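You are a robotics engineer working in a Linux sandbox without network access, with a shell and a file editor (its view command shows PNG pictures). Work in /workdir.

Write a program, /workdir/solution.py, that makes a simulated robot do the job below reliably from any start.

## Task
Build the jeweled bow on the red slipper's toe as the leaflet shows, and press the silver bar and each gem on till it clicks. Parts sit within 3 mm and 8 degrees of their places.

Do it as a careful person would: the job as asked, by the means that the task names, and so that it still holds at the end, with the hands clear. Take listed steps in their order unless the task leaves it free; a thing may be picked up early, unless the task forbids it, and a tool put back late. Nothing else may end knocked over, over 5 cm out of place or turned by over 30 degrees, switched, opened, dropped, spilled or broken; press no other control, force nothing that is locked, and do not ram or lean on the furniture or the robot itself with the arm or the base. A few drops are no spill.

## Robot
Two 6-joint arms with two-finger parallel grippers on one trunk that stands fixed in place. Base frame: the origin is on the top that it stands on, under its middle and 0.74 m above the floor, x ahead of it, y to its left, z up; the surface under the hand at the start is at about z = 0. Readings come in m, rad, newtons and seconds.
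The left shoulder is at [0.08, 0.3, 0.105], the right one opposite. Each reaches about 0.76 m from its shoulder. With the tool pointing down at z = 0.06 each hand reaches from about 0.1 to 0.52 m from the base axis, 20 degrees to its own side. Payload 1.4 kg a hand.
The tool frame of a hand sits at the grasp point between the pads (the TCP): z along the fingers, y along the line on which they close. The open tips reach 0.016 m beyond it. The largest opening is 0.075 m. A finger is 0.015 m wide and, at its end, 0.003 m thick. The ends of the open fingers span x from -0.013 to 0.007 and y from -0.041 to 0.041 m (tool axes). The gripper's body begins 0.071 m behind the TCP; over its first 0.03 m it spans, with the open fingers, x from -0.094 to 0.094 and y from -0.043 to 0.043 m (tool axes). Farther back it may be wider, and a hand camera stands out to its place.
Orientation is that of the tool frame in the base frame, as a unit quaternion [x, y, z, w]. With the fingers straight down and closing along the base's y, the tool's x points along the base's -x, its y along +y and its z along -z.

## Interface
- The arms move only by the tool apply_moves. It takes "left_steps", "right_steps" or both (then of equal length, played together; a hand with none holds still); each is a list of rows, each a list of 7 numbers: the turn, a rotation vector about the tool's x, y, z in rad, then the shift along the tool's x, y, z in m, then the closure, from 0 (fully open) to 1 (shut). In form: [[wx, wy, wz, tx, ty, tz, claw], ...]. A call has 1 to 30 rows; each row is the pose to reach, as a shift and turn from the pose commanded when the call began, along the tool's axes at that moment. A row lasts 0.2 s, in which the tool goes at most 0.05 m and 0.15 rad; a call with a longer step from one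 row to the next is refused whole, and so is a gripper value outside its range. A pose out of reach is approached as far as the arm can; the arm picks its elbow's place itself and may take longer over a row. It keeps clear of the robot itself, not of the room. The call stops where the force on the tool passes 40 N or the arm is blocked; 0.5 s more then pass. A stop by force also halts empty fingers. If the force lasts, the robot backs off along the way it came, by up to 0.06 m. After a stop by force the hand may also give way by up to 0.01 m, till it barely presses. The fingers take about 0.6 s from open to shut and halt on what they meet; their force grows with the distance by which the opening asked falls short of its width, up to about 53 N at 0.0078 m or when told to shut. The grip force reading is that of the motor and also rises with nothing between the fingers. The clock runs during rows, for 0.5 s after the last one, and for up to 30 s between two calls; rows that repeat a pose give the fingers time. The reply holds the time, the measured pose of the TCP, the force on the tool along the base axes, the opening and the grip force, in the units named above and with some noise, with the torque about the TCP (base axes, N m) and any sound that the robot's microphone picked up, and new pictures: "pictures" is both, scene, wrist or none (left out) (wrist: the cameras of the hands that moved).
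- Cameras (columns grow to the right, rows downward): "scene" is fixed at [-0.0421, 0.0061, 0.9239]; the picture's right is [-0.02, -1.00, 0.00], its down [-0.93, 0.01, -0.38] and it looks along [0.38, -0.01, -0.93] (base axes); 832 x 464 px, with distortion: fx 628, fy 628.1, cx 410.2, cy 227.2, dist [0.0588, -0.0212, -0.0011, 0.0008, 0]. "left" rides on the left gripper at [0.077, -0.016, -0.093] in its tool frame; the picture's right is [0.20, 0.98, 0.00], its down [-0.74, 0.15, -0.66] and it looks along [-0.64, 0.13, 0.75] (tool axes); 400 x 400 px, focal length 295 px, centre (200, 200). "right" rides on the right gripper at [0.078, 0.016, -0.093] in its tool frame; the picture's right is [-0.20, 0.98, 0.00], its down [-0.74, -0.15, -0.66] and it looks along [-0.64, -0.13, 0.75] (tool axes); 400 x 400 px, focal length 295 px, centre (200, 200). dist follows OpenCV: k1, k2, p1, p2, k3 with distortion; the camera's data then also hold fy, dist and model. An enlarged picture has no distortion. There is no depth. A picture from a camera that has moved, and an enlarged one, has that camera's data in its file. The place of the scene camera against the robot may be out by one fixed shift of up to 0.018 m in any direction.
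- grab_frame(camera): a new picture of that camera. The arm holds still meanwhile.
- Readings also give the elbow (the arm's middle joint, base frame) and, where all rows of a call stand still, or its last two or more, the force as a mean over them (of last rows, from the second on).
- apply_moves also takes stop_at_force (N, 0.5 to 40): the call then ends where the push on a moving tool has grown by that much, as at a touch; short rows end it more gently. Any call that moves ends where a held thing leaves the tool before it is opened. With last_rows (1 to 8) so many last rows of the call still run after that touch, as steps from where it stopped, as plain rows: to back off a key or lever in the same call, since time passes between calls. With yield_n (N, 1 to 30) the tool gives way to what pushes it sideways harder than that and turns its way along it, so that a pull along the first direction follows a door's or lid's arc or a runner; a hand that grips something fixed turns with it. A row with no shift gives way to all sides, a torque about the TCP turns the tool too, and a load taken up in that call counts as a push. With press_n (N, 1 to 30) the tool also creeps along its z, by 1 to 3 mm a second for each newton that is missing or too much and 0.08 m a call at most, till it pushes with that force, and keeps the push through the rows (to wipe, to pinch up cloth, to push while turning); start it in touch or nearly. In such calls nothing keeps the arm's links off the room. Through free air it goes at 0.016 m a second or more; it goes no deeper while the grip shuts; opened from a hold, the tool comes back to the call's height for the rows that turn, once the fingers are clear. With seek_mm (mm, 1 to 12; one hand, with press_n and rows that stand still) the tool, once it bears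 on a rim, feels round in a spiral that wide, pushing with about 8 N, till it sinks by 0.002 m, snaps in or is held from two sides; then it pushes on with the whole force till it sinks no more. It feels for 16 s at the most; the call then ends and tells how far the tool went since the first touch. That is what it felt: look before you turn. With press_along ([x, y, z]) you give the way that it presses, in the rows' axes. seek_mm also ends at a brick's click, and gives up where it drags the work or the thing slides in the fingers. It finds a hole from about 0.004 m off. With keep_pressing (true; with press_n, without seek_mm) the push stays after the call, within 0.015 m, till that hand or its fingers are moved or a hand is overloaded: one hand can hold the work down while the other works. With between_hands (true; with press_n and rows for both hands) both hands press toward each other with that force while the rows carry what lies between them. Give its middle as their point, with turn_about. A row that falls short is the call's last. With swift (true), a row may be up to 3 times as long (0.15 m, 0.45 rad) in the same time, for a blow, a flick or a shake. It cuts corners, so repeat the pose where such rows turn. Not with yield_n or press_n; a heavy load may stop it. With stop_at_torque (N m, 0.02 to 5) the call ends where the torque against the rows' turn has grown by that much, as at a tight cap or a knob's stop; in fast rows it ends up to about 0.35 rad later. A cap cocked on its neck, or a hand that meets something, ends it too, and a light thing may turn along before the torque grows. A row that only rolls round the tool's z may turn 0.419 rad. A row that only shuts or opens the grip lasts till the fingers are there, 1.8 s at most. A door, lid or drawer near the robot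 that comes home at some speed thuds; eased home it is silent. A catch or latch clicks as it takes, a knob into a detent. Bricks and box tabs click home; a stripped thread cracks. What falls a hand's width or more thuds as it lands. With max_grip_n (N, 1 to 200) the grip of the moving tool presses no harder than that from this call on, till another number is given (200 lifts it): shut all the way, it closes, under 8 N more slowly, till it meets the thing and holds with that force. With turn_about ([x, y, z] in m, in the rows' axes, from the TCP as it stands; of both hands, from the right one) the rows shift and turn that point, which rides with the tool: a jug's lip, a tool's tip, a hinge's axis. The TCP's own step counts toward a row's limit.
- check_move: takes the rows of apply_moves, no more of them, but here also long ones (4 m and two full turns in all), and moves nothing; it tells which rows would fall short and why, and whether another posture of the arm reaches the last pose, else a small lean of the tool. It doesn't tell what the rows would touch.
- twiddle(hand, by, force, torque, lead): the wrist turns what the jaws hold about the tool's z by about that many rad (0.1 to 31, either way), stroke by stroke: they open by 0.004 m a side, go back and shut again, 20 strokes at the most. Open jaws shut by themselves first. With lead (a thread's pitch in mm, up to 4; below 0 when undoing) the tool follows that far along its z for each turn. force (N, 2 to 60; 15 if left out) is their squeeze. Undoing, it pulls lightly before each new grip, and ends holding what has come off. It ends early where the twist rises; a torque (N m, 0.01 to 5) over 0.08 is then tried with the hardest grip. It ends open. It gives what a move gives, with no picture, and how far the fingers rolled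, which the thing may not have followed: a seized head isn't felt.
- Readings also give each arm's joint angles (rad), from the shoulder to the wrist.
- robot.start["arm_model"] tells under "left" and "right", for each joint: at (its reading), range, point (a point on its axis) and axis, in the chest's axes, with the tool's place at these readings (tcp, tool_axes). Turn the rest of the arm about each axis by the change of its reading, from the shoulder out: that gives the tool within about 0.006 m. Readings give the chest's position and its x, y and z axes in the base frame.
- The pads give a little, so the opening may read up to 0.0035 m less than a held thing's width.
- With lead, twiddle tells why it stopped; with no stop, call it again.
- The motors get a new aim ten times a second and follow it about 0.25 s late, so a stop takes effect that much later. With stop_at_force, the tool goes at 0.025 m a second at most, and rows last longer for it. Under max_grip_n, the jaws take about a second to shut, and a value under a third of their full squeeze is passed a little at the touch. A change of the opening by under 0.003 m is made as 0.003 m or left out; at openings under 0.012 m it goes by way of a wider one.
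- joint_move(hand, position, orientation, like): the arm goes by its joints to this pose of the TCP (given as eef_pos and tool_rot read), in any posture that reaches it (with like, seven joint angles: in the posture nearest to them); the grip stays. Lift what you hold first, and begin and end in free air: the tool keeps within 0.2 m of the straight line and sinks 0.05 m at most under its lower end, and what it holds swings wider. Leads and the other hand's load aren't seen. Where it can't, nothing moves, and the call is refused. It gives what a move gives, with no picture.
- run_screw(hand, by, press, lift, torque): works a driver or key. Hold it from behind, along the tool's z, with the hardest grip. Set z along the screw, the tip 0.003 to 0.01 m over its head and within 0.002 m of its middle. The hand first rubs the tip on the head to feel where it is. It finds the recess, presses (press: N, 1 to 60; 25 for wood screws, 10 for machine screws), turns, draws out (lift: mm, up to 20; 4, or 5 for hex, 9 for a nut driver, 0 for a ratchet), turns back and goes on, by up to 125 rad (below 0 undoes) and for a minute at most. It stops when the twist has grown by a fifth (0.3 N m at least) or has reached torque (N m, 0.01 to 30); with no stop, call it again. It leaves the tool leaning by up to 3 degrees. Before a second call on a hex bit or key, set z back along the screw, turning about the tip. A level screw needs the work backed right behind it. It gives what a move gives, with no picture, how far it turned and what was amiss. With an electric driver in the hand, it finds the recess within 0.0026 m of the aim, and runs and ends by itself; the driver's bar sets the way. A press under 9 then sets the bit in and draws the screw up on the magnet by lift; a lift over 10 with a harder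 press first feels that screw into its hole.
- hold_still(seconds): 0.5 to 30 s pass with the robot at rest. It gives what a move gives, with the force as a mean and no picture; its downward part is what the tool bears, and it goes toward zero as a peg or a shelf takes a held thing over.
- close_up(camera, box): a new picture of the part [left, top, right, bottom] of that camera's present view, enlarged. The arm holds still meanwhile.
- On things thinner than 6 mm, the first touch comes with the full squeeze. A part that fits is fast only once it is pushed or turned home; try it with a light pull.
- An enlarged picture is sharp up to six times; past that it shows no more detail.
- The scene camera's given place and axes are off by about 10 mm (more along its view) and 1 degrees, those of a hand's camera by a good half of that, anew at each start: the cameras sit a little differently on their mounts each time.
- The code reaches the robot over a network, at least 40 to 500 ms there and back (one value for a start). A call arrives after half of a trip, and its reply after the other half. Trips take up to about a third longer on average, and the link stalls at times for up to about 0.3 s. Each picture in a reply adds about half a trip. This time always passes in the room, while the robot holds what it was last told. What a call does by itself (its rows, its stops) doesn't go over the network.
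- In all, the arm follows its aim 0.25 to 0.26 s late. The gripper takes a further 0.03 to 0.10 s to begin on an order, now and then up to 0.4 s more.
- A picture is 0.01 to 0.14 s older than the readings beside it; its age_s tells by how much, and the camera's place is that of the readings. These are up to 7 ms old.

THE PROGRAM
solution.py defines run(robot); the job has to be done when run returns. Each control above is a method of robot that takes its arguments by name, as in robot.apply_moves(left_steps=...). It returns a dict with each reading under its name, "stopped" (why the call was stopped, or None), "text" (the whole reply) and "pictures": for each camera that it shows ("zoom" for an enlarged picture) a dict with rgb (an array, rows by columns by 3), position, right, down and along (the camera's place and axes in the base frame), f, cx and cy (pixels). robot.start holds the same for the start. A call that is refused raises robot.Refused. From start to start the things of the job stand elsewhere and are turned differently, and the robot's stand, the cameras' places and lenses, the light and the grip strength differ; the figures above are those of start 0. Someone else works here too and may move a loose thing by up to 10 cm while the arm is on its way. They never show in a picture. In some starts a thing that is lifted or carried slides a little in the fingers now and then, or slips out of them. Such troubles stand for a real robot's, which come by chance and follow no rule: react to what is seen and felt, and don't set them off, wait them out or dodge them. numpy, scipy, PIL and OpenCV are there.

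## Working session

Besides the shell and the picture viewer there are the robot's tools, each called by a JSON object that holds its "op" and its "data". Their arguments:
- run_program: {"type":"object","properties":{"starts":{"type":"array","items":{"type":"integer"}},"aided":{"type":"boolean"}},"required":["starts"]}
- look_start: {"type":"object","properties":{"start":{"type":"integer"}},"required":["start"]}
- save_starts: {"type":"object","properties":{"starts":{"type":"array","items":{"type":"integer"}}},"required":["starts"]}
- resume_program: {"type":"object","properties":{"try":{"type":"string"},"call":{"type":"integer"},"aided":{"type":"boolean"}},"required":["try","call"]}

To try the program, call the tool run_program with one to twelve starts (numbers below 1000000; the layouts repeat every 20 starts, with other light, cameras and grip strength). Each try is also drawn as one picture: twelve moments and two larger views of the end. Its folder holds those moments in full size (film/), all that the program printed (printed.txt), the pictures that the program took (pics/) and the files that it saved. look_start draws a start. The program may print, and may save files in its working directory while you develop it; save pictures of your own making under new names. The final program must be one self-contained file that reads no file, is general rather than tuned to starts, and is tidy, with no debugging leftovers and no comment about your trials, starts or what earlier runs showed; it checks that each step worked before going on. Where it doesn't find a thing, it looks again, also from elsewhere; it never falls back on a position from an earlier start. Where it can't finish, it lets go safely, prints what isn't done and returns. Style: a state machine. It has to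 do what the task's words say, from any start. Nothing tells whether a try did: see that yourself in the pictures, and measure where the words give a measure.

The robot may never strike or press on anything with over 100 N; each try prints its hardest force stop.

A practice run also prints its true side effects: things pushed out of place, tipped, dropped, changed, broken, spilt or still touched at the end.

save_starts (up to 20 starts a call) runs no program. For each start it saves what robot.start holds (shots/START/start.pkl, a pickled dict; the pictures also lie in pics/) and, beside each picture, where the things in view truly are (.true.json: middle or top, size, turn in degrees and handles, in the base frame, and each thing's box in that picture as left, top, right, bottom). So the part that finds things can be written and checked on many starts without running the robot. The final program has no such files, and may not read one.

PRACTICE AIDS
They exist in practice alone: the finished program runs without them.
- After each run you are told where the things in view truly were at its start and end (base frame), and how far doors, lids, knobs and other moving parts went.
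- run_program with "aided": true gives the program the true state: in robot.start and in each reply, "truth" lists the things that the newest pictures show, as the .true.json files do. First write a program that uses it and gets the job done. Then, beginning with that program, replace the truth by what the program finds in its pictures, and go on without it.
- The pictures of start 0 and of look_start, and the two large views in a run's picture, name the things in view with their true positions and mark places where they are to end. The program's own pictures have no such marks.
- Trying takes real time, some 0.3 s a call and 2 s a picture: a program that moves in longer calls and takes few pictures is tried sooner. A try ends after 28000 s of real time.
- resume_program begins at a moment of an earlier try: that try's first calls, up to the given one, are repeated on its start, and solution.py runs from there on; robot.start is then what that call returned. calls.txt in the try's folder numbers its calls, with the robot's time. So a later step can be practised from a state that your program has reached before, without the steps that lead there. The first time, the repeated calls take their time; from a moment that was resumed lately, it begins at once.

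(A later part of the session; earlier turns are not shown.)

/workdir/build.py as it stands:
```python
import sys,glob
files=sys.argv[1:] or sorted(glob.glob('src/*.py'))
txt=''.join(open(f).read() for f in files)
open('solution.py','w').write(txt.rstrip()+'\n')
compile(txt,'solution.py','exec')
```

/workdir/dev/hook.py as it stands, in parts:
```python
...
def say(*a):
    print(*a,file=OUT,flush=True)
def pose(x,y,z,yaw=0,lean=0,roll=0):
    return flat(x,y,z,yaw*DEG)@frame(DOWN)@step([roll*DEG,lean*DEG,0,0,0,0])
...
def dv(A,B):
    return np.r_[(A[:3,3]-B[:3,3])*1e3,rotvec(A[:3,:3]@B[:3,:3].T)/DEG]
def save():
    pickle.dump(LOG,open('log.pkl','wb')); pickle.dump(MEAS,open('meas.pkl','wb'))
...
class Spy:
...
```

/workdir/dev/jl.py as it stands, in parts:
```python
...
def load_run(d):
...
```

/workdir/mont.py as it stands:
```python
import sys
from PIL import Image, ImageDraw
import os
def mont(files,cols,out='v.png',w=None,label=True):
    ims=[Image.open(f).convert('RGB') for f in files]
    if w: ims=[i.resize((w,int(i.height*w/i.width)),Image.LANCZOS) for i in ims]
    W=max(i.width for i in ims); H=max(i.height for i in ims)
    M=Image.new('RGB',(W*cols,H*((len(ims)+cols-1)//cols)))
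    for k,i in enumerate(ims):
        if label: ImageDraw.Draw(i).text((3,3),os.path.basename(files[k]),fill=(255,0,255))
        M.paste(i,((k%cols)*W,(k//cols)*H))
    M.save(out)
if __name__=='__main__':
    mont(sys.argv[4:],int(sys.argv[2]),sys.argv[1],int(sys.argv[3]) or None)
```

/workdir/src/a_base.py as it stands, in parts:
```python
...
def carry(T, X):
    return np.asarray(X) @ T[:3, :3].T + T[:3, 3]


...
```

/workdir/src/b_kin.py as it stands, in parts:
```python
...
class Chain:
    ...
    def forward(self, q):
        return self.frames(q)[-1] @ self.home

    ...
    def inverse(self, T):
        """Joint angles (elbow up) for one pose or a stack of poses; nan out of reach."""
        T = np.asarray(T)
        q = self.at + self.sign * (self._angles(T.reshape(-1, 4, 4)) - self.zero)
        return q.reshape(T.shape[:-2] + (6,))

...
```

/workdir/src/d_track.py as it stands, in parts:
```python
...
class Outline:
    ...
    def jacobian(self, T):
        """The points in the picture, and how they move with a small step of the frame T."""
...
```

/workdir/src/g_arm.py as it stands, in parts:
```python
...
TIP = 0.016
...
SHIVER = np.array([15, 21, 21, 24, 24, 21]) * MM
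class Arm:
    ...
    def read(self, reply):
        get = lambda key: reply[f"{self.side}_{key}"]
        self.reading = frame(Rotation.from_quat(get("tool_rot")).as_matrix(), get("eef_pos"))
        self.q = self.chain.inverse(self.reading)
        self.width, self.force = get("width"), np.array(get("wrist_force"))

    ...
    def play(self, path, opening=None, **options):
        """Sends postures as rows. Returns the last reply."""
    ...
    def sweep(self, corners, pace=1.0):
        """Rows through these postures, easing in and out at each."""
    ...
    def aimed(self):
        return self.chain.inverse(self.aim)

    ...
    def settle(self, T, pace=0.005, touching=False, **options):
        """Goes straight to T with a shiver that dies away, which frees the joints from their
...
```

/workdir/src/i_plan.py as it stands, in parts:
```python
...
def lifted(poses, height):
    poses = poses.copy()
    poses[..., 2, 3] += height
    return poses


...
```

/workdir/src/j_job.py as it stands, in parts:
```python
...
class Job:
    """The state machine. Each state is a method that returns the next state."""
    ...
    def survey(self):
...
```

```bash
cd /workdir; cat runs/013_start9/trace.txt | sed 's/  */ /g; s/\[ /[/g' | grep -v travel | cut -c1-200
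```

```text
SURVEY step 0 #0 cpu 0
 line #2 l to [-36.25 21.14 139.56] off [3.95 -0.41 -1.51 0. -0.21 0. ] F [3.3 -0.1 1.4] w 75.0 
 line #3 r to [-27.95 -571.43 146.17] off [4.13 0.28 -1.8 0.01 -0.32 -0.09] F [3.4 -0.4 0.6] w 75.0 
CHOOSE step 0 #4 cpu 2
LOCATE step 0 #4 cpu 2
 look o001 left 0.95 238 moved [-3.66 15.04 1.15 -0.71 1.48 -2.63] 
 look o002 left 0.79 198 moved [1.21 -0.84 -2.09 1.34 -0.37 0.1 ] 
 look o003 left 1.00 201 moved [0.34 -0.61 -0.36 -0.39 0.07 -0.06] 
 thing o004 ribbon 0.89 222 moved [0.07 0.1 -0.03 0. -0. 0.05] at [-44.93 125.1 19.97 0. -0. 0.05]
THINK step 0 #11 cpu 3
 plan left cost 0.0 tool x [-1. -0. -0.] z [0. 0. -1.] open 44 seat 0.0s
PICK step 0 #11 cpu 3
 settle #13 l to [-39.93 125.1 58.77] off [0.3 -0.6 0.17 -0.03 -0.15 -0.11] F [1.5 0.6 0.6] w 44.2 
 look o005 left 0.97 138 moved [0.38 0.48 0.48 0.06 0. 0.06] 
 thing o006 ribbon 0.68 170 moved [-0.68 0.02 -0.02 -0. -0.01 0.11] at [-45.6 125.11 19.94 0. -0.01 0.16]
 settle #15 l to [-40.61 125.13 36.74] off [-0.3 -0.06 0.45 0.03 -0.04 -0.04] F [-0.4 0.4 0.8] w 44.2 
 line #17 l to [-40.61 125.13 66.74] off [-2.01 -0.1 -6.89 -0.23 0.78 0.08] F [-0.3 0.5 -1.1] w 32.8 
FIT step 0 #17 cpu 4
 settle #19 l to [-57.3 0. 108.25] off [-0.19 -0.35 -0.38 -0.06 0.12 -0.22] F [-1. 0.6 -0.2] w 32.8 
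 look o007 left 0.98 244 moved [-0.35 -0.1 0.45 0.15 -0.01 -0.1 ] 
 held o008 0.63 158 moved [-0.59 0.19 0.62 0.72 -1.24 0.13] at [4.13 0.19 17.87]
 stack o009 0.00 0 False plate [-62. 0. 62. 0. 0. 0.]
 settle #21 l to [-57.5 -0.4 104.78] off [0.15 0.03 -0.12 -0.18 0.12 0.01] F [0.5 0.3 0.3] w 32.8 
 settle #22 l to [-57.5 -0.4 95.78] off [-0.02 0.44 -0.31 -0.07 0.12 0.01] F [0.7 -0.3 -0.8] w 32.8 
 settle #23 l to [-57.5 -0.4 78.78] off [-0.06 0.37 1.1 -0.07 0. -0.1 ] F [0.9 -0.1 0.2] w 32.8 
 line #25 l to [-57.5 -0.4 121.78] off [-0.7 0.3 -5.15 0.03 0.82 -0.1 ] F [0.2 0.8 -2.4] w 39.8 
 settle #26 l to [-57.5 -0.4 126.78] off [-1.04 0.78 0.09 -0.07 0.23 0.24] F [-0.7 0.2 -0.4] w 39.8 
 look o010 left 0.98 245 moved [-0.09 0.01 -0. 0.02 0.02 -0.01] 
 stack o011 0.40 101 False plate [-62. 0. 62. 0. 0. 0.]
CHOOSE step 1 #27 cpu 4
LOCATE step 1 #27 cpu 4
 look o012 left 1.00 141 moved [0.04 -0.87 0.28 0.02 -0.03 -0.04] 
 thing o013 large bow 1.00 250 moved [-0.04 0.65 -0.01 0.01 -0. -0.07] at [64.96 190.65 19.99 0.01 -0. -0.07]
THINK step 1 #29 cpu 5
 plan left cost 0.0 tool x [-0. -1. -0.] z [0. 0. -1.] open 36 seat 0.0s
PICK step 1 #29 cpu 5
 settle #32 l to [64.95 190.65 58.79] off [1.31 0.28 1.2 0.06 -0.33 -0.01] F [2. 1.1 1.5] w 35.8 
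 look o014 left 1.00 197 moved [-1.56 0.43 -0.01 -0.04 -0.04 0.11] 
 thing o015 large bow 0.94 236 moved [0.4 -0.57 -0.02 0.07 0.01 -0.01] at [65.35 190.09 19.97 0.07 0.01 -0.08]
 settle #34 l to [65.36 190.07 36.77] off [-0.04 -0.09 1.27 0.04 0.02 -0.14] F [1.1 -0.1 0.7] w 35.8 
 line #36 l to [65.36 190.07 66.77] off [-1.89 -0.9 -9.54 -0.52 1. -0.05] F [0. -0.5 -3.1] w 25.1 
FIT step 1 #36 cpu 6
 settle #38 l to [-62. -0.19 108.97] off [0.47 0.8 -0.39 0.33 0.05 0.1 ] F [-1.4 -0.4 -0.8] w 24.8 
 look o016 left 0.95 55 moved [0.11 -0.23 -0.1 -0.03 -0.13 -0.16] 
 held o017 0.63 142 moved [-0.22 -0.16 1.23 0.07 -0.02 0.56] at [-0.4 -0.16 19.2 ]
 stack o018 0.45 49 False plate [-62. 0. 62. 0. 0. 0.]
 settle #40 l to [-62.14 -0.41 106.2 ] off [0.16 -0.13 -0.67 -0. 0.16 -0.29] F [-0.5 0.1 -0.2] w 24.8 
 settle #41 l to [-62.14 -0.41 97.2 ] off [0.07 0.03 -0.85 -0.09 0.24 -0.04] F [-1.2 1. -0.7] w 24.8 
 settle #42 l to [-62.14 -0.41 85.2 ] off [0.53 -0.5 1.1 -0.23 -0.24 0.04] F [1.1 -0.4 1.4] w 24.8 
 line #44 l to [-62.14 -0.41 123.2 ] off [0.04 -0.21 -5.13 -0.26 0.57 0.05] F [-0.5 -0.4 -3.1] w 31.8 
 settle #45 l to [-62.14 -0.41 128.2 ] off [-0.5 -0.38 -1.14 -0.17 0.32 -0.12] F [1.9 0.1 0.6] w 31.8 
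 look o019 left 0.99 91 moved [-0.22 -0.05 0.07 0.05 0.02 0.01] 
 stack o020 0.71 146 True plate [-61.58 0.12 61.89 -0.02 -0. 0.27]
CHOOSE step 2 #46 cpu 7
LOCATE step 2 #46 cpu 7
 look o021 left 0.97 242 moved [0.2 0.9 -0.49 0.02 0.18 0.04] 
 thing o022 small bow 0.59 147 moved [0.28 -0.48 -0.01 -0.03 0. -0.04] at [75.28 -190.48 19.99 -0.03 0. -0.04]
THINK step 2 #48 cpu 8
 plan left cost 0.7 tool x [0. 0.98 -0.17] z [-0. -0.17 -0.98] open 34 seat 0.0s
PICK step 2 #48 cpu 8
 settle #51 l to [75.28 -187.69 59.5 ] off [1.19 0.07 -1.96 0.14 0.03 0.08] F [2.7 -3.2 -0.1] w 33.8 
 look o023 left 0.96 240 moved [-0.65 0.29 -0.03 0.33 -0.05 -0.02] 
 thing o024 small bow 0.96 241 moved [-0.21 0.55 -0. 0.03 -0.01 0.1 ] at [75.07 -189.93 19.99 -0.01 -0. 0.07]
 settle #53 l to [75.07 -187.15 37.5 ] off [-0.47 0.82 1.23 0.03 0.06 0.05] F [1.3 -0.8 -0.4] w 33.8 
 line #55 l to [75.07 -187.15 67.5 ] off [-0.84 1. -5.31 0.26 0.38 0.12] F [-0.9 1.1 -1.3] w 22.7 
FIT step 2 #55 cpu 9
 settle #57 l to [-61.59 3.61 109.42] off [-0.2 0.56 1.36 -0.16 -0.15 0.21] F [-0.3 -0.1 -0.4] w 22.7 
 look o025 left 0.86 210 moved [0.26 0.16 -0.27 -0.06 -0.06 0.13] 
 held o026 0.88 183 moved [-0.03 -0.23 0.25 0.2 0.37 0.33] at [-0.23 -0.23 19.1 ]
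 stack o027 0.62 90 True plate [-61.68 -0.32 61.94 0.01 -0.05 0.26]
 settle #59 l to [-61.56 3.35 105.69] off [0.03 0.4 0.22 -0.21 -0.02 0.16] F [-0.4 0. 0.5] w 22.7 
 settle #60 l to [-61.56 3.35 96.69] off [-0.08 -0.16 1.4 -0.03 -0.21 -0.15] F [0.2 0.1 0.8] w 22.7 
 settle #61 l to [-61.56 3.35 91.69] off [-0.28 0.46 1.21 0.13 -0.17 0.17] F [-0.9 0.7 0.9] w 22.7 
 line #63 l to [-61.56 3.35 122.69] off [-1.19 0.14 -3.73 0.2 0.41 0.01] F [-0.2 0.4 -1.8] w 29.8 
 settle #64 l to [-61.56 3.35 127.69] off [-1.07 0.64 -0.38 0.04 0.05 -0.01] F [-1.6 -0.1 -0.4] w 29.8 
 look o028 left 0.86 215 moved [-0.15 -0.21 -0.01 0.04 -0.02 -0. ] 
 stack o029 0.66 152 True plate [-61.72 0.28 61.93 0.06 -0.01 -0.02]
CHOOSE step 3 #65 cpu 10
LOCATE step 3 #65 cpu 10
 look o030 left 1.00 215 moved [0.4 -0.86 -0.18 -0.14 -0.03 0.04] 
 thing o031 silver bar 0.86 216 moved [-0.15 0.06 -0.03 -0. 0.01 -0.1 ] at [-50.15 220.06 19.97 0. 0.01 89.9 ]
THINK step 3 #67 cpu 11
 plan left cost 0.0 tool x [-1. 0. 0.] z [-0. -0. -1.] open 30 seat 0.0s
PICK step 3 #67 cpu 11
 settle #69 l to [-50.14 220.06 58.77] off [0.08 -0.53 0.01 -0.11 -0.04 0.11] F [0.5 -0.3 -0.9] w 29.8 
 look o032 left 1.00 142 moved [-0.3 -0.17 -0.13 -0.03 -0.01 -0.02] 
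 thing o033 silver bar 0.80 200 moved [0.52 0.05 0.01 0.01 -0.04 0.18] at [-49.63 220.11 19.98 -0.02 -0.03 90.08]
 settle #71 l to [-49.64 220.11 36.78] off [-0.93 -1.19 -0.48 -0.38 0.08 -0.2 ] F [0. -0.5 0.4] w 29.8 
 line #73 l to [-49.64 220.11 66.78] off [-1.37 -1.18 -7.15 -0.68 0.57 -0.09] F [0.7 0.9 -3.5] w 19.2 
FIT step 3 #73 cpu 11
 settle #75 l to [-61.73 1.13 107.33] off [-0.07 0.24 -0.43 0.02 -0.04 -0.02] F [-0.8 0. 0. ] w 19.2 
 look o034 left 0.97 168 moved [0.39 -0.02 -0.11 -0.06 -0.02 -0.06] 
 held o035 0.92 165 moved [-0.16 0.09 0.23 0.04 0.62 0.53] at [-1.07 0.09 16.63]
 stack o036 0.47 95 False plate [-61.72 0.28 61.93 0.06 -0.01 -0.02]
 settle #77 l to [-61.84 1.47 103.55] off [0.21 -0.22 -0.17 -0.07 -0.03 -0.12] F [-0.8 -0.5 -0.4] w 19.1 
 settle #78 l to [-61.84 1.47 94.55] off [0.7 0.42 3.5 0.1 -0.51 -0.13] F [-1.5 0.5 2.1] w 19.1 
 #79 8 None [] None [0.2975, 0.2619, 0.0978] [1.18, -1.13, 8.89]
 #80 16 None [] None [0.2974, 0.2621, 0.0969] [1.74, -1.81, 15.54]
 #81 25 None ['heard: snap'] None [0.2972, 0.2621, 0.0952] [-0.73, -2.62, 22.9]
 line #83 l to [-61.84 1.47 120.55] off [3.83 -0.2 -24.82 0.99 0.42 -0.25] F [-2.9 0. 2.7] w 26.2 
 settle #84 l to [-61.84 1.47 125.55] off [1.49 -0.38 -30. 0. 2.37 0.22] F [1.7 -0.3 0.1] w 26.2 
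 look o037 left 0.80 120 moved [-0.01 -0.05 -0.02 0.02 -0.05 0.11] 
 stack o038 0.57 129 True plate [-60.69 1.7 62.09 -0.04 0.04 -0.2 ]
CHOOSE step 4 #85 cpu 12
LOCATE step 4 #85 cpu 12
 look o039 left 0.91 227 moved [0.38 0.1 0.7 0.17 0.08 -0.01] 
 gem_pose red gem 1 mid [-18.5 -103.26 20.9 ] tilt 0 az 0 miss 0.14
 look o040 left 0.83 207 moved [0.05 -0.84 -1.18 0.02 -0.06 -0.15] 
 gem_pose red gem 2 mid [-18.84 -103.1 21.13] tilt 0 az 0 miss 0.12
THINK step 4 #90 cpu 14
 plan left cost 0.0 tool x [0.45 0.89 0. ] z [0. 0. -1.] open 26 seat 0.1s
PICK step 4 #90 cpu 14
 settle #93 l to [-18.84 -103.1 56.2 ] off [-1.49 0.02 -0.92 0.2 0.21 -0.11] F [-0.8 0.9 -1.1] w 26.2 
 look o041 left 0.81 203 moved [-0.49 -0.92 0.47 -0.15 -0.15 0.06] 
 thing o042 red gem 0.82 205 moved [-0.23 -0. 0. -0. -0.02 1.34] at [-19.07 -103.1 14.9 -0.02 -0.02 64.34]
 settle #95 l to [-19.07 -103.1 34.2 ] off [-0.33 -0.12 0.28 0.06 0.08 -0.16] F [0.7 -0.1 -0.8] w 26.2 
 line #97 l to [-19.07 -103.1 64.2 ] off [-1.51 1.41 -6.69 0.53 0.69 -0.15] F [1.7 -0.5 -2.3] w 14.9 
FIT step 4 #97 cpu 15
 settle #99 l to [-60.66 1.7 114.57] off [-1.09 -0.4 -0.4 0.13 0.01 -0.08] F [1.8 -0.1 1.1] w 14.9 
 look o043 left 0.97 189 moved [0.14 0.41 -0.03 0.04 0.04 0.11] 
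 held o044 0.97 242 moved [-0.99 0.05 -0.29 -0.31 -1.21 0.03] at [-0.97 0.05 19.19]
 stack o045 0.50 112 False plate [-60.69 1.7 62.09 -0.04 0.04 -0.2 ]
 settle #102 l to [-60.61 2.29 110.3 ] off [-0.24 0.82 -0.53 -0.07 -0.07 -0.01] F [-0.1 -0.6 -0.2] w 14.9 
 settle #103 l to [-60.61 2.29 110.3 ] off [-0.03 0.63 -0.92 -0.07 0.08 0.32] F [-0.3 0.1 1.2] w 14.9 
 settle #104 l to [-60.61 2.29 102.8 ] off [0.24 0.47 3.54 -0.05 -0.55 0.06] F [-1.1 -0.2 1.4] w 14.9 
 #105 8 None [] None [0.2982, 0.2623, 0.1061] [2.49, -1.29, 10.12]
 #106 16 None ['heard: snap'] None [0.2979, 0.2623, 0.1045] [1.39, -1.93, 15.7]
 #107 25 None [] None [0.2967, 0.2625, 0.1029] [-0.88, -2.54, 23.88]
 line #109 l to [-60.61 2.29 127.3 ] off [0.98 0.45 -22.93 1.24 0.78 -0.32] F [-2.7 -0.5 4. ] w 22.0 
 settle #110 l to [-60.61 2.29 132.3 ] off [1.16 1.36 -27.8 0.68 2.02 -0.13] F [-2.1 -0.6 0.7] w 21.8 
 look o046 left 0.95 130 moved [0.19 -0.05 0.03 0.03 0.05 0.01] 
 stack o047 0.52 113 True plate [-62.75 3.43 61.85 0.03 0. -0.56]
CHOOSE step 5 #111 cpu 16
LOCATE step 5 #111 cpu 16
 look o048 left 0.95 237 moved [0.42 1.34 -0.2 0.06 -0.01 0.2 ] 
 gem_pose green gem 1 mid [-74.99 -88.43 17.6 ] tilt 15 az 60 miss 0.09
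 look o049 left 0.72 179 moved [0.78 -0.65 0.01 -0.01 0.12 -0.16] 
 gem_pose green gem 2 mid [-75.12 -88.21 18.75] tilt 0 az 0 miss 0.18
THINK step 5 #116 cpu 17
 plan left cost 0.7 tool x [-0.2 0.96 -0.17] z [0.04 -0.17 -0.98] open 24 seat 0.3s
PICK step 5 #116 cpu 17
 settle #118 l to [-75.7 -85.49 53.61] off [0.65 -2.28 -4.82 -0.37 0.42 0.28] F [-0.1 -0.6 0.6] w 24.0 
 look o050 left 0.83 207 moved [0.61 -0.29 0.12 -0.02 -0.1 -0.01] 
 thing o051 green gem 0.94 162 moved [0.18 0.22 0. 0.01 -0.03 3.42] at [-74.94 -87.99 11.6 -0.01 -0.04 60.42]
 settle #120 l to [-75.69 -85.32 31.61] off [-0.01 0.15 -0.98 -0.03 0. -0. ] F [-1. -0.5 -0.2] w 24.0 
 line #122 l to [-75.69 -85.32 61.61] off [-2.09 1.3 -6.28 0.38 0.73 0.07] F [0.9 -0.7 -2.8] w 12.4 
FIT step 5 #122 cpu 18
 settle #124 l to [-62.53 25.79 113.9 ] off [-0.48 0.48 -0.53 0.05 0.19 0.01] F [0.1 0.3 0.1] w 12.4 
 look o052 left 0.92 229 moved [-0.4 0.75 -0.09 -0.05 0. 0.19] 
 held o053 0.87 161 moved [-0.01 0.12 -0.11 -0.06 0.15 0.69] at [0.37 0.12 19.15]
 stack o054 0.65 104 True plate [-62.75 3.92 62.15 0.03 -0.01 -0.31]
 settle #127 l to [-62.73 26.31 110.08] off [-0.66 -0.45 -0.99 -0.07 0.19 0.24] F [0.1 0.4 -0.4] w 12.4 
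 settle #128 l to [-62.73 26.31 110.08] off [-0.08 0.33 -0.62 0. -0.08 -0.06] F [-1. 0.8 0.3] w 12.4 
 settle #129 l to [-62.73 26.31 102.58] off [-0.09 0.33 2.86 -0.15 -0.39 0.12] F [0.4 -0.9 2. ] w 12.4 
 #130 8 None [] None [0.2961, 0.2866, 0.1054] [1.74, -0.59, 9.23]
 #131 16 None [] None [0.2958, 0.2868, 0.1048] [0.57, -0.38, 16.67]
 #132 25 None [] None [0.2956, 0.2869, 0.1021] [-1.63, -0.38, 23.6]
 line #134 l to [-62.73 26.31 127.08] off [3.51 0.6 -22.46 0.26 0.54 0.07] F [-3.6 -0.2 3.2] w 19.3 
 settle #135 l to [-62.73 26.31 132.08] off [2.65 0.02 -27.54 0.44 2.15 -0.33] F [-0.7 0.7 0.2] w 19.3 
 look o055 left 0.90 216 moved [0.12 0.03 0.1 -0.05 -0.05 -0.05] 
 stack o056 0.55 94 True plate [-62.75 4.28 62.45 -0.02 -0.04 -0.29]
CHOOSE step 6 #136 cpu 19
LOCATE step 6 #136 cpu 19
 look o057 right 0.50 125 moved [0. 0. 0. 0. 0. 0.] NOT LOCATED
 look o058 right 0.39 98 moved [0. 0. 0. 0. 0. 0.] NOT LOCATED
 look o059 right 0.23 58 moved [0. 0. 0. 0. 0. 0.] NOT LOCATED
 look o060 right 0.50 125 moved [0. 0. 0. 0. 0. 0.] NOT LOCATED
 !! Trouble('the right camera does not show the board')
ribbon True [-82.75 4.38 64.93]
large bow True [-62.76 4.28 70.95]
small bow True [-62.76 4.28 77.45]
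silver bar True [-62.77 4.28 84.45]
red gem True [-62.77 4.29 92.2 ]
green gem True [-62.67 23.69 92.19]
green gem False [-72.17 -272.36 17.6 ]
blue gem False [7.39 87.65 17.6 ]
blue gem False [-100.37 -150. 20.9 ]
calls 143 cpu 20.628030123
```

```bash
cd /workdir/runs/013_start9 && python3 ../../mont.py ../../v.png 4 400 o008* o011* o017* o026* o035* o038* o044* o045* o053* o054* o056* o057*
```

```text
(no output)
```

View /workdir/v.png

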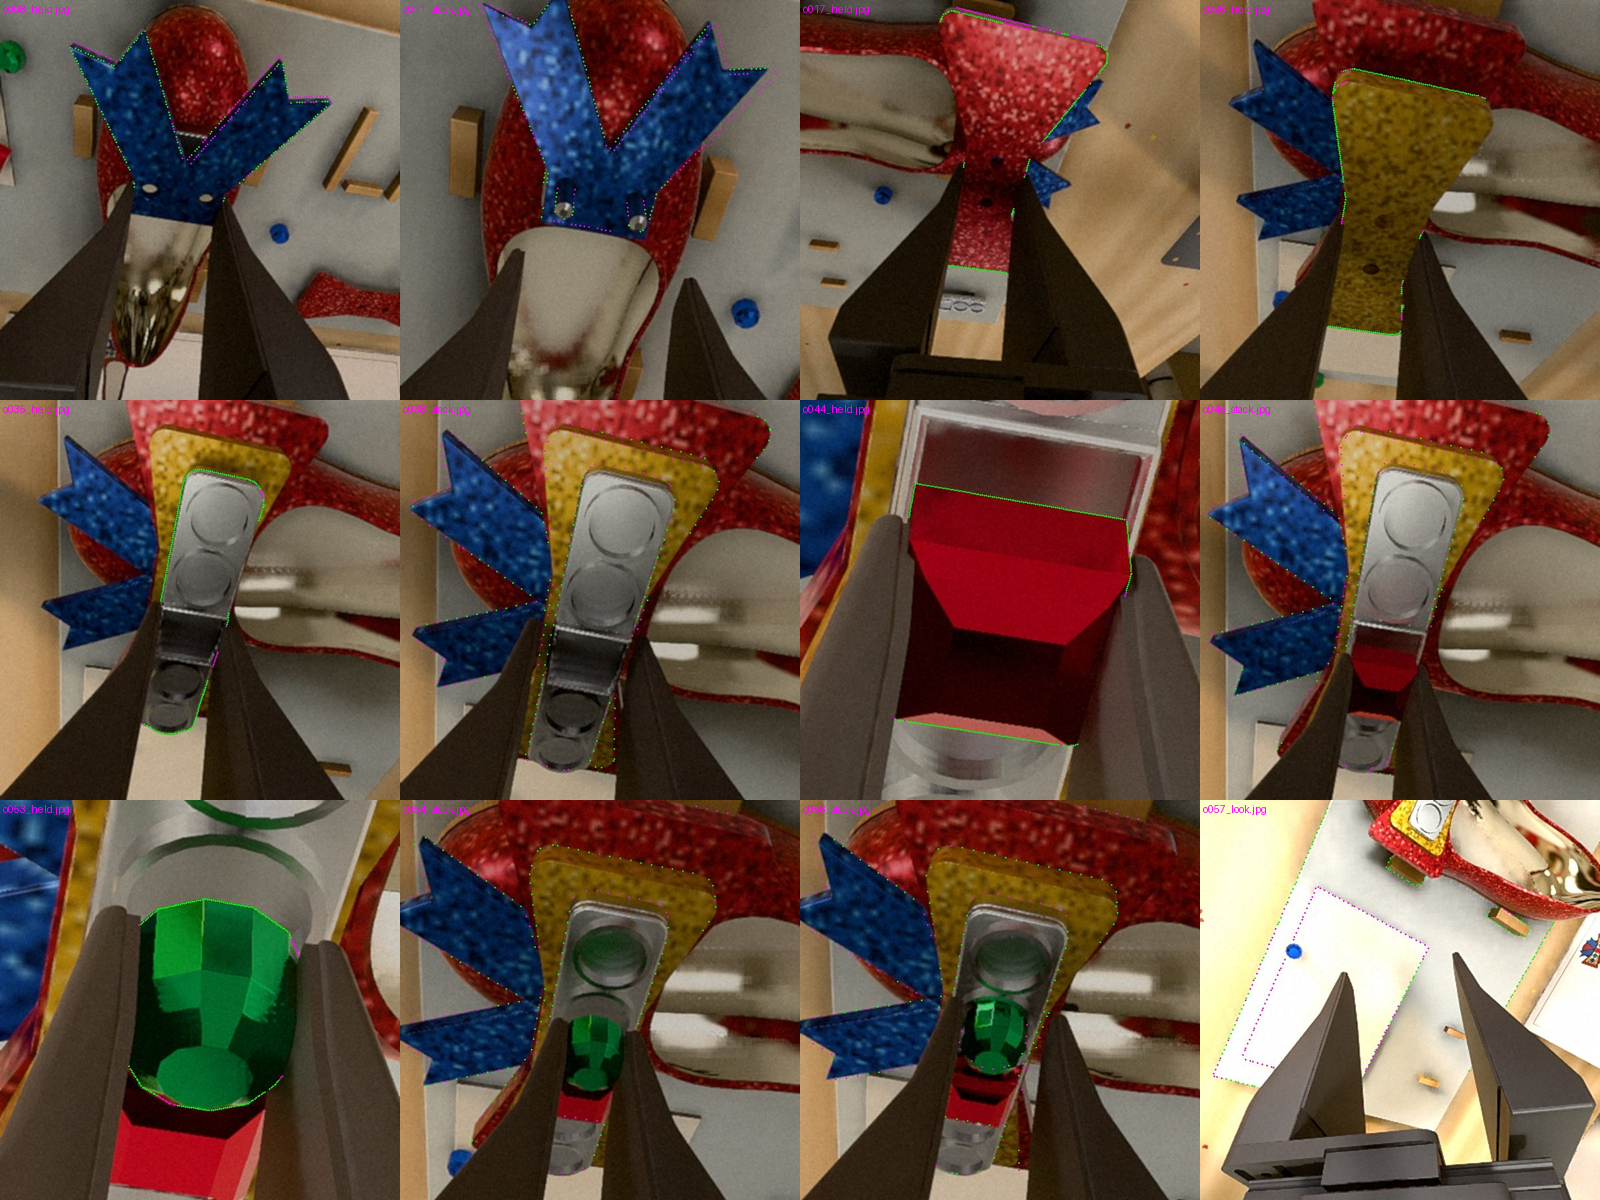

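```bash
cd /workdir && python3 - <<'EOF'
import sys; sys.argv=['x']
exec(open('/workdir/dev/jl.py').read().split("if __name__")[0])
np.set_printoptions(precision=2)
for d,hi in (('runs/010_start9',999),('runs/013_start9',78)):
    O=[o for o in load_run(d) if o['n']<=hi and o['side']=='left']
    E=np.array([o['path'][-1]-o['q'] for o in O]); 
    tau=np.array([o['J'].T@np.r_[o['e']['reply']['left_wrist_torque'],o['e']['reply']['left_wrist_force']] for o in O])
    for j in range(6):
        k,c=np.polyfit(E[:,j],tau[:,j],1); print(d,j,'K %.1f c %.2f'%(-k,c),'rms %.2f'%np.std(tau[:,j]-k*E[:,j]),'sdE %.1f'%(E[:,j].std()*1e3))
O=load_run('runs/013_start9')
for o in O:
    if o['n'] in (78,79,80,81,82,83,104,105,106,107,108,129,130,131,132,133):
        r=o['e']['reply']; print(o['n'],r['t'],r['left_eef_pos'],r['left_wrist_force'],r['left_wrist_torque'],r['left_width'],[l for l in r['text'].split('\n') if not l.startswith(('left','right','t:','chest'))], [k for k in r if not k.startswith(('left','right','chest'))] if o['n']==81 else '')
EOF
```

```text
runs/010_start9 0 K 28.4 c 0.06 rms 0.24 sdE 4.1
runs/010_start9 1 K 14.3 c -0.09 rms 0.74 sdE 10.7
runs/010_start9 2 K 74.0 c 0.09 rms 0.85 sdE 12.7
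runs/010_start9 3 K -8.4 c 0.04 rms 0.71 sdE 14.2
runs/010_start9 4 K -0.6 c -0.03 rms 0.16 sdE 7.1
runs/010_start9 5 K 12.6 c 0.00 rms 0.12 sdE 6.1
runs/013_start9 0 K 6.7 c 0.01 rms 0.19 sdE 2.9
runs/013_start9 1 K 0.4 c 0.04 rms 0.37 sdE 7.2
runs/013_start9 2 K 64.6 c -0.09 rms 0.57 sdE 7.2
runs/013_start9 3 K 6.8 c -0.04 rms 0.53 sdE 6.1
runs/013_start9 4 K 3.9 c 0.02 rms 0.11 sdE 5.3
runs/013_start9 5 K 6.6 c -0.01 rms 0.08 sdE 4.6
78 204.5 [0.2974, 0.2617, 0.0985] [-1.5, 0.5, 2.1] [-0.03, 0.12, 0.03] 0.0191 [] 
79 206.3 [0.2975, 0.2619, 0.0978] [2.4, -1.0, 11.0] [-0.04, 0.32, 0.02] 0.0191 [] 
80 208.2 [0.2974, 0.2621, 0.0969] [0.6, -1.3, 16.3] [-0.04, 0.37, 0.02] 0.0191 [] 
81 210.0 [0.2972, 0.2621, 0.0952] [-1.3, -2.1, 24.2] [0.01, 0.45, -0.04] 0.0192 ['heard: snap'] ['stopped', 'text', 't', 'heard', 'truth']
82 211.7 [0.3, 0.262, 0.0949] [-1.7, -1.8, 23.6] [-0.01, 0.52, -0.01] 0.0262 [] 
83 213.3 [0.3005, 0.262, 0.0959] [-2.9, 0.0, 2.7] [0.04, -0.05, 0.07] 0.0262 [] 
104 267.8 [0.2981, 0.2623, 0.1066] [-1.1, -0.2, 1.4] [-0.05, -0.01, -0.01] 0.0149 [] 
105 269.6 [0.2982, 0.2623, 0.1061] [1.9, -2.1, 10.3] [-0.11, 0.16, 0.0] 0.0149 [] 
106 271.5 [0.2979, 0.2623, 0.1045] [0.4, -1.1, 16.2] [-0.17, 0.26, -0.03] 0.0149 ['heard: snap'] 
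107 273.4 [0.2967, 0.2625, 0.1029] [-0.7, -2.1, 25.4] [-0.14, 0.41, -0.03] 0.0149 [] 
108 275.8 [0.2976, 0.2635, 0.1033] [-1.3, -2.6, 24.9] [-0.14, 0.48, 0.02] 0.0221 [] 
129 327.1 [0.2962, 0.287, 0.1059] [0.4, -0.9, 2.0] [0.04, 0.04, 0.08] 0.0124 [] 
130 328.9 [0.2961, 0.2866, 0.1054] [1.2, 0.4, 8.4] [-0.03, 0.13, -0.06] 0.0124 [] 
131 330.8 [0.2958, 0.2868, 0.1048] [-0.4, -0.5, 16.8] [-0.08, 0.24, -0.05] 0.0124 [] 
132 332.6 [0.2956, 0.2869, 0.1021] [-3.2, -0.5, 24.1] [-0.09, 0.16, -0.07] 0.0124 [] 
133 334.3 [0.2988, 0.287, 0.1026] [-3.5, 0.2, 22.7] [-0.06, 0.22, -0.06] 0.0194 [] 
```

```bash
cd /workdir/runs/013_start9 && tail -22 calls.txt | cut -c1-150; ls pics/*.png | tail -16 | tr '\n' ' '; python3 - <<'EOF'
import glob,pickle
from PIL import Image
f=sorted(glob.glob('pics/*_left.png'))[-6:]
z=sorted(glob.glob('pics/*_zoom.png'))[-1]
ims=[Image.open(x).crop((150,120,250,220)).resize((500,500),Image.LANCZOS) for x in f[1:]]+[Image.open(z).crop((120,130,300,310)).resize((500,500),Image.LANCZOS)]
M=Image.new('RGB',(1500,1000))
for k,i in enumerate(ims): M.paste(i,(k%3*500,k//3*500))
M.save('../../v.png')
L=pickle.load(open('log.pkl','rb'))
for e in L:
    if e['n'] in (127,129,130,131,132,135,136,78,81,104,106): print(e['n'],e['reply'].get('heard'),[(t['name'][:6],t['centre'],t['tilt'],t['yaw']) for t in e['reply'].get('truth',[]) if t['centre'][2]>.08])
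EOF
```

```text
122 308.9 s apply_moves
123 314.7 s apply_moves
124 317.9 s apply_moves
125 318.2 s close_up
126 318.5 s close_up
127 321.2 s apply_moves
128 323.8 s apply_moves
129 327.1 s apply_moves
130 328.9 s apply_moves
131 330.8 s apply_moves
132 332.6 s apply_moves
133 334.3 s apply_moves
134 335.9 s apply_moves
135 338.5 s apply_moves
136 338.9 s close_up
137 344.0 s apply_moves
138 345.4 s apply_moves
139 347.3 s apply_moves
140 352.4 s apply_moves
141 357.2 s apply_moves
142 362.8 s apply_moves
143 367.9 s apply_moves
pics/151_zoom.png pics/156_left.png pics/158_zoom.png pics/159_zoom.png pics/162_left.png pics/163_left.png pics/164_left.png pics/165_left.png pics/169_left.png pics/170_zoom.png pics/172_right.png pics/173_right.png pics/174_right.png pics/175_right.png pics/177_right.png pics/178_right.png 78 None [('settin', [0.299, 0.261, 0.086], 1, -90.0), ('bow le', [0.619, 0.347, 0.133], 0, -90.0)]
81 snap [('settin', [0.299, 0.262, 0.085], 1, -90.0), ('bow le', [0.619, 0.347, 0.133], 0, -90.0)]
104 None [('settin', [0.299, 0.262, 0.085], 0, -90.0), ('square', [0.299, 0.262, 0.094], 1, 0.0), ('bow le', [0.619, 0.347, 0.133], 0, -90.0)]
106 snap [('settin', [0.299, 0.262, 0.085], 0, -90.0), ('square', [0.299, 0.262, 0.092], 2, -1.0), ('bow le', [0.619, 0.347, 0.133], 0, -90.0)]
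127 None [('settin', [0.297, 0.263, 0.085], 0, -90.0), ('square', [0.297, 0.263, 0.092], 0, -1.0), ('round ', [0.296, 0.284, 0.097], 1, 104.0), ('bow le', [0.619, 0.347, 0.133], 0, -90.0)]
129 None [('settin', [0.297, 0.263, 0.085], 0, -90.0), ('square', [0.297, 0.263, 0.092], 0, -1.0), ('round ', [0.297, 0.283, 0.094], 0, 104.0), ('bow le', [0.619, 0.347, 0.133], 0, -90.0)]
130 None [('settin', [0.297, 0.263, 0.085], 0, -90.0), ('square', [0.297, 0.263, 0.092], 0, -1.0), ('round ', [0.297, 0.283, 0.093], 1, 104.0), ('bow le', [0.619, 0.347, 0.133], 0, -90.0)]
131 None [('settin', [0.297, 0.263, 0.085], 0, -90.0), ('square', [0.297, 0.263, 0.092], 0, -1.0), ('round ', [0.297, 0.283, 0.093], 2, 104.0), ('bow le', [0.619, 0.347, 0.133], 0, -90.0)]
132 None [('settin', [0.297, 0.264, 0.085], 0, -90.0), ('square', [0.297, 0.264, 0.092], 0, -1.0), ('round ', [0.297, 0.284, 0.093], 3, 104.0), ('bow le', [0.619, 0.347, 0.133], 0, -90.0)]
135 None [('settin', [0.297, 0.263, 0.085], 0, -90.0), ('square', [0.297, 0.263, 0.092], 0, -1.0), ('round ', [0.298, 0.283, 0.094], 0, 102.0), ('bow le', [0.619, 0.347, 0.133], 0, -90.0)]
136 None [('settin', [0.297, 0.263, 0.085], 0, -90.0), ('square', [0.297, 0.263, 0.092], 0, -1.0), ('round ', [0.298, 0.283, 0.094], 0, 102.0), ('bow le', [0.619, 0.347, 0.133], 0, -90.0)]
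```

View /workdir/v.png

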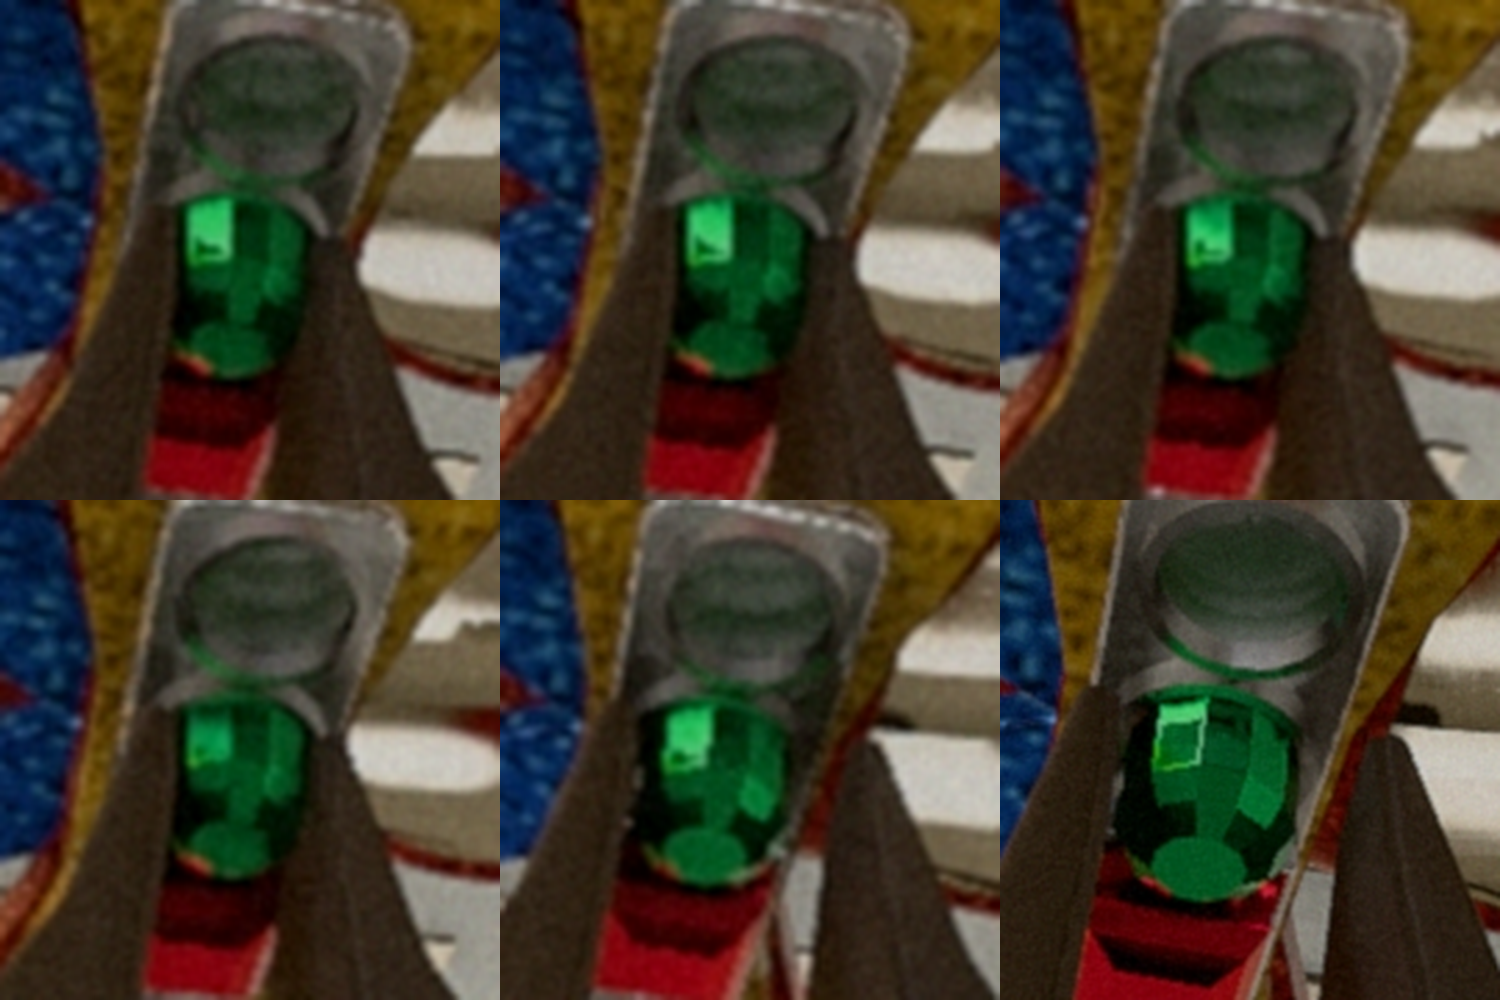

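```bash
cd /workdir
cat > dev/exp6.py <<'EOF'
def run(robot):
    robot=Spy(robot); J=JOB[0]=Job(robot); J.survey(); A=J.arms[1]
    ch=A.chain; K0=np.array([80,80,80,10,10,10.]); rows=[]
    for yaw in (0,90):
        T=pose(.30,-.3,.035,yaw); A.play(A.sweep([A.aimed(),ch.inverse(T)]),0.0)
        A.play([ch.inverse(lifted(T,-.003*k)) for k in range(1,14)],stop_at_force=5)
        q=A.q; tip=carry(ch.forward(q),[0,0,TIP]); Jv=ch.jacobian(q,tip)[3:]; say('contact',tip*1e3)
        for F in [(0,0,-6),(0,0,-16),(3,0,-16),(-3,0,-16),(0,3,-16),(0,-3,-16),(0,0,-28),(0,0,-3)]:
            a,b=A.aimed(),q+Jv.T@F/K0; sh=SHIVER*[1,1,-1,1,1,1]
            r=A.play([a+(b-a)*min(k/4,1)+sh*(-1)**k*max(0,1-k/10) for k in range(1,14)])
            Fm=np.array(r['right_mean force']); J2=ch.jacobian(A.q,carry(A.reading,[0,0,TIP]))[3:]
            say(F,'F',Fm,'tq',r['right_wrist_torque'],'tip',(carry(A.reading,[0,0,TIP])-tip)*1e3,'rot',dv(A.reading,ch.forward(q))[3:],'err',((b-A.q)*1e3).round(0),r['stopped']); rows.append(np.r_[b-A.q,-J2.T@Fm])
        A.play(A.sweep([A.aimed(),ch.inverse(T)]))
    rows=np.array(rows)
    for j in range(6):
        k,c=np.polyfit(rows[:,6+j],rows[:,j],1); say(j,'K %.1f'%(1/k),'off %.1f'%(c*1e3),'rms %.1f'%(1e3*np.std(rows[:,j]-k*rows[:,6+j])))
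    save()
EOF
python3 build.py src/*.py dev/hook.py dev/exp6.py
```

```text
(no output)
```

{"op": "run_program", "data": {"starts": [9,14], "aided": true}}

```text
start 9: the program crashed; ended at 31 s after 13 calls; force stops 1, the hardest at 42 N; side effects: none; picture: runs/014_start9/film.png
truly, at the start (base frame, m): ribbon tail piece middle [0.295, 0.385, 0.023], turned -90.0 degrees; large bow middle [0.425, 0.45, 0.024], turned -90.0 degrees; small bow middle [0.435, 0.07, 0.023], turned -90.0 degrees; setting bar middle [0.31, 0.48, 0.024], turned 0.0 degrees; square gem middle [0.341, 0.157, 0.021], turned -26.0 degrees; round gem middle [0.292, -0.012, 0.018], turned 65.0 degrees; round gem middle [0.285, 0.173, 0.018], turned 119.0 degrees; round gem middle [0.369, 0.347, 0.018], turned 110.0 degrees; flat glitter slipper middle [0.36, 0.26, 0.048], turned -90.0 degrees; bow work board middle [0.36, 0.26, 0.014], turned -90.0 degrees; bow leaflet middle [0.619, 0.347, 0.133], turned -90.0 degrees
truly, at the end (base frame, m): ribbon tail piece middle [0.295, 0.385, 0.023], turned -90.0 degrees; large bow middle [0.425, 0.45, 0.024], turned -90.0 degrees; small bow middle [0.435, 0.07, 0.023], turned -90.0 degrees; setting bar middle [0.31, 0.48, 0.024], turned 0.0 degrees; square gem middle [0.341, 0.157, 0.021], turned -26.0 degrees; round gem middle [0.292, -0.012, 0.018], turned 65.0 degrees; round gem middle [0.285, 0.173, 0.018], turned 119.0 degrees; round gem middle [0.369, 0.347, 0.018], turned 110.0 degrees; flat glitter slipper middle [0.36, 0.26, 0.048], turned -90.0 degrees; bow work board middle [0.36, 0.26, 0.014], turned -90.0 degrees; bow leaflet middle [0.619, 0.347, 0.133], turned -90.0 degrees
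Traceback (most recent call last):
  File "solution.py", line 1806, in run
    Fm=np.array(r['right_mean force']); J2=ch.jacobian(A.q,carry(A.reading,[0,0,TIP]))[3:]
                ~^^^^^^^^^^^^^^^^^^^^
KeyError: 'right_mean force'

start 14: the program crashed; ended at 65 s after 24 calls; force stops 1, the hardest at 42 N; side effects: none; picture: runs/014_start14/film.png
truly, at the start (base frame, m): ribbon tail piece middle [0.295, 0.385, 0.023], turned -90.0 degrees; large bow middle [0.425, 0.45, 0.024], turned -90.0 degrees; small bow middle [0.435, 0.07, 0.023], turned -90.0 degrees; setting bar middle [0.31, 0.48, 0.024], turned 0.0 degrees; square gem middle [0.381, 0.101, 0.018], turned -11.0 degrees; round gem middle [0.292, 0.179, 0.018], turned -29.0 degrees; round gem middle [0.28, 0.017, 0.021], turned 87.0 degrees; round gem middle [0.45, -0.001, 0.018], turned -1.0 degrees; round gem middle [0.413, 0.358, 0.018], turned 12.0 degrees; flat glitter slipper middle [0.36, 0.26, 0.048], turned -90.0 degrees; bow work board middle [0.36, 0.26, 0.014], turned -90.0 degrees; bow leaflet middle [0.601, 0.294, 0.133], turned -91.0 degrees
truly, at the end (base frame, m): ribbon tail piece middle [0.295, 0.385, 0.023], turned -90.0 degrees; large bow middle [0.425, 0.45, 0.024], turned -90.0 degrees; small bow middle [0.435, 0.07, 0.023], turned -90.0 degrees; setting bar middle [0.31, 0.48, 0.024], turned 0.0 degrees; square gem middle [0.381, 0.101, 0.018], turned -11.0 degrees; round gem middle [0.292, 0.179, 0.018], turned -29.0 degrees; round gem middle [0.28, 0.017, 0.021], turned 87.0 degrees; round gem middle [0.413, 0.358, 0.018], turned 12.0 degrees; flat glitter slipper middle [0.36, 0.26, 0.048], turned -90.0 degrees; bow work board middle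 [0.36, 0.26, 0.014], turned -90.0 degrees; bow leaflet middle [0.601, 0.294, 0.133], turned -91.0 degrees
Traceback (most recent call last):
  File "solution.py", line 1806, in run
    Fm=np.array(r['right_mean force']); J2=ch.jacobian(A.q,carry(A.reading,[0,0,TIP]))[3:]
                ~^^^^^^^^^^^^^^^^^^^^
KeyError: 'right_mean force'
```

```bash
cd /workdir; ls -l --time-style=full-iso runs/014*/trace.txt | cut -c30-; tail -24 runs/014_start9/trace.txt | sed 's/  */ /g; s/\[ /[/g' | cut -c1-200; tail -6 runs/014_start14/trace.txt
```

```text
 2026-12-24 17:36:10.062462181 +0000 runs/014_start14/trace.txt
 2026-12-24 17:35:47.660599690 +0000 runs/014_start9/trace.txt
SURVEY step 0 #0 cpu 0
 line #2 l to [-36.54 21.46 139.56] off [3.66 -0.41 -1.6 0. -0.09 0. ] F [2.9 -0.1 1. ] w 75.0 
 line #3 r to [-27.88 -571.1 146.17] off [3.99 0.81 -2.09 0.01 -0.43 -0. ] F [3.7 -0.2 0.9] w 75.0 
contact [301.35 -298.14 0.11]
(0, 0, -6) F [0.89 0.38 6.17] tq [0.02, 0.0, 0.01] tip [0.08 -0.07 -0.21] rot [0.12 0. -0.23] err [2. 16. 14. -24. 2. -2.] None
(0, 0, -16) F [1.14 0.44 15.56] tq [-0.04, 0.06, 0.01] tip [0.05 -0.63 -0.51] rot [0.23 0.12 -0.23] err [5. 41. 38. -67. 5. 1.] None
(3, 0, -16) F [-1.62 -0.33 15.36] tq [0.08, 0.11, 0.02] tip [0.78 -0.03 -0.71] rot [0.23 0. 0.12] err [2. 36. 25. -142. 5. 4.] None
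(-3, 0, -16) F [4.02 0.91 15.15] tq [-0.04, -0.03, -0.04] tip [-0.98 -0.2 -0.41] rot [0.34 0.57 -0.34] err [6. 41. 55. 2. 7. -1.] None
(0, 3, -16) F [1.98 -2.44 27.89] tq [-0.05, -0.13, 0.03] tip [-3.74 2.13 -4.41] rot [0.46 0.8 0.23] err [6. 36. 25. -61. -45. 14.] None
(0, -3, -16) F [2.38 4.41 28.25] tq [-0.03, -0.1, 0.02] tip [-3.91 -1.39 -4.41] rot [-0.69 0.69 -0. ] err [-12. 38. 22. -58. 44. -16.] None
(0, 0, -6) F [0.25 1.27 6.45] tq [-0.1, 0.01, 0.0] tip [ 1.91  0.44 -0.71] rot [ 0.48 -0.33 -0.17] err [  5.  14.  16.  -1. -17.   2.] None
(0, 0, -16) F [ 0.95  1.42 16.59] tq [-0.06, 0.07, -0.08] tip [ 1.49  1.37 -1.61] rot [ 0.56 -0.25 -0.42] err [  3.  38.  41. -13. -55.  -6.] None
(3, 0, -16) F [-3.58  0.25 15.3 ] tq [-0.06, 0.08, -0.04] tip [ 2.51  1.19 -1.51] rot [ 0.65 -0.33 -0.17] err [  5.  33.  29. -88. -44. -13.] None
(-3, 0, -16) F [ 3.   -0.2  16.31] tq [0.02, -0.02, 0.04] tip [-0.97  1.99 -1.6 ] rot [ 0.65  0.32 -0.01] err [  1.  43.  54.  53. -62.  12.] None
(0, 3, -16) F [ 1.64 -4.17 27.25] tq [0.01, -0.1, 0.02] tip [-3.28  3.75 -5.99] rot [ 1.22  0.72 -0.18] err [  9.  33.  25. -24. -95.  -4.] None
(0, -3, -16) F [ 1.12  1.34 26.53] tq [0.1, -0.13, -0.01] tip [-4.78  1.07 -5.8 ] rot [ 0.57  0.73 -0.41] err [-7. 38. 25.  3.  2. -7.] None
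```

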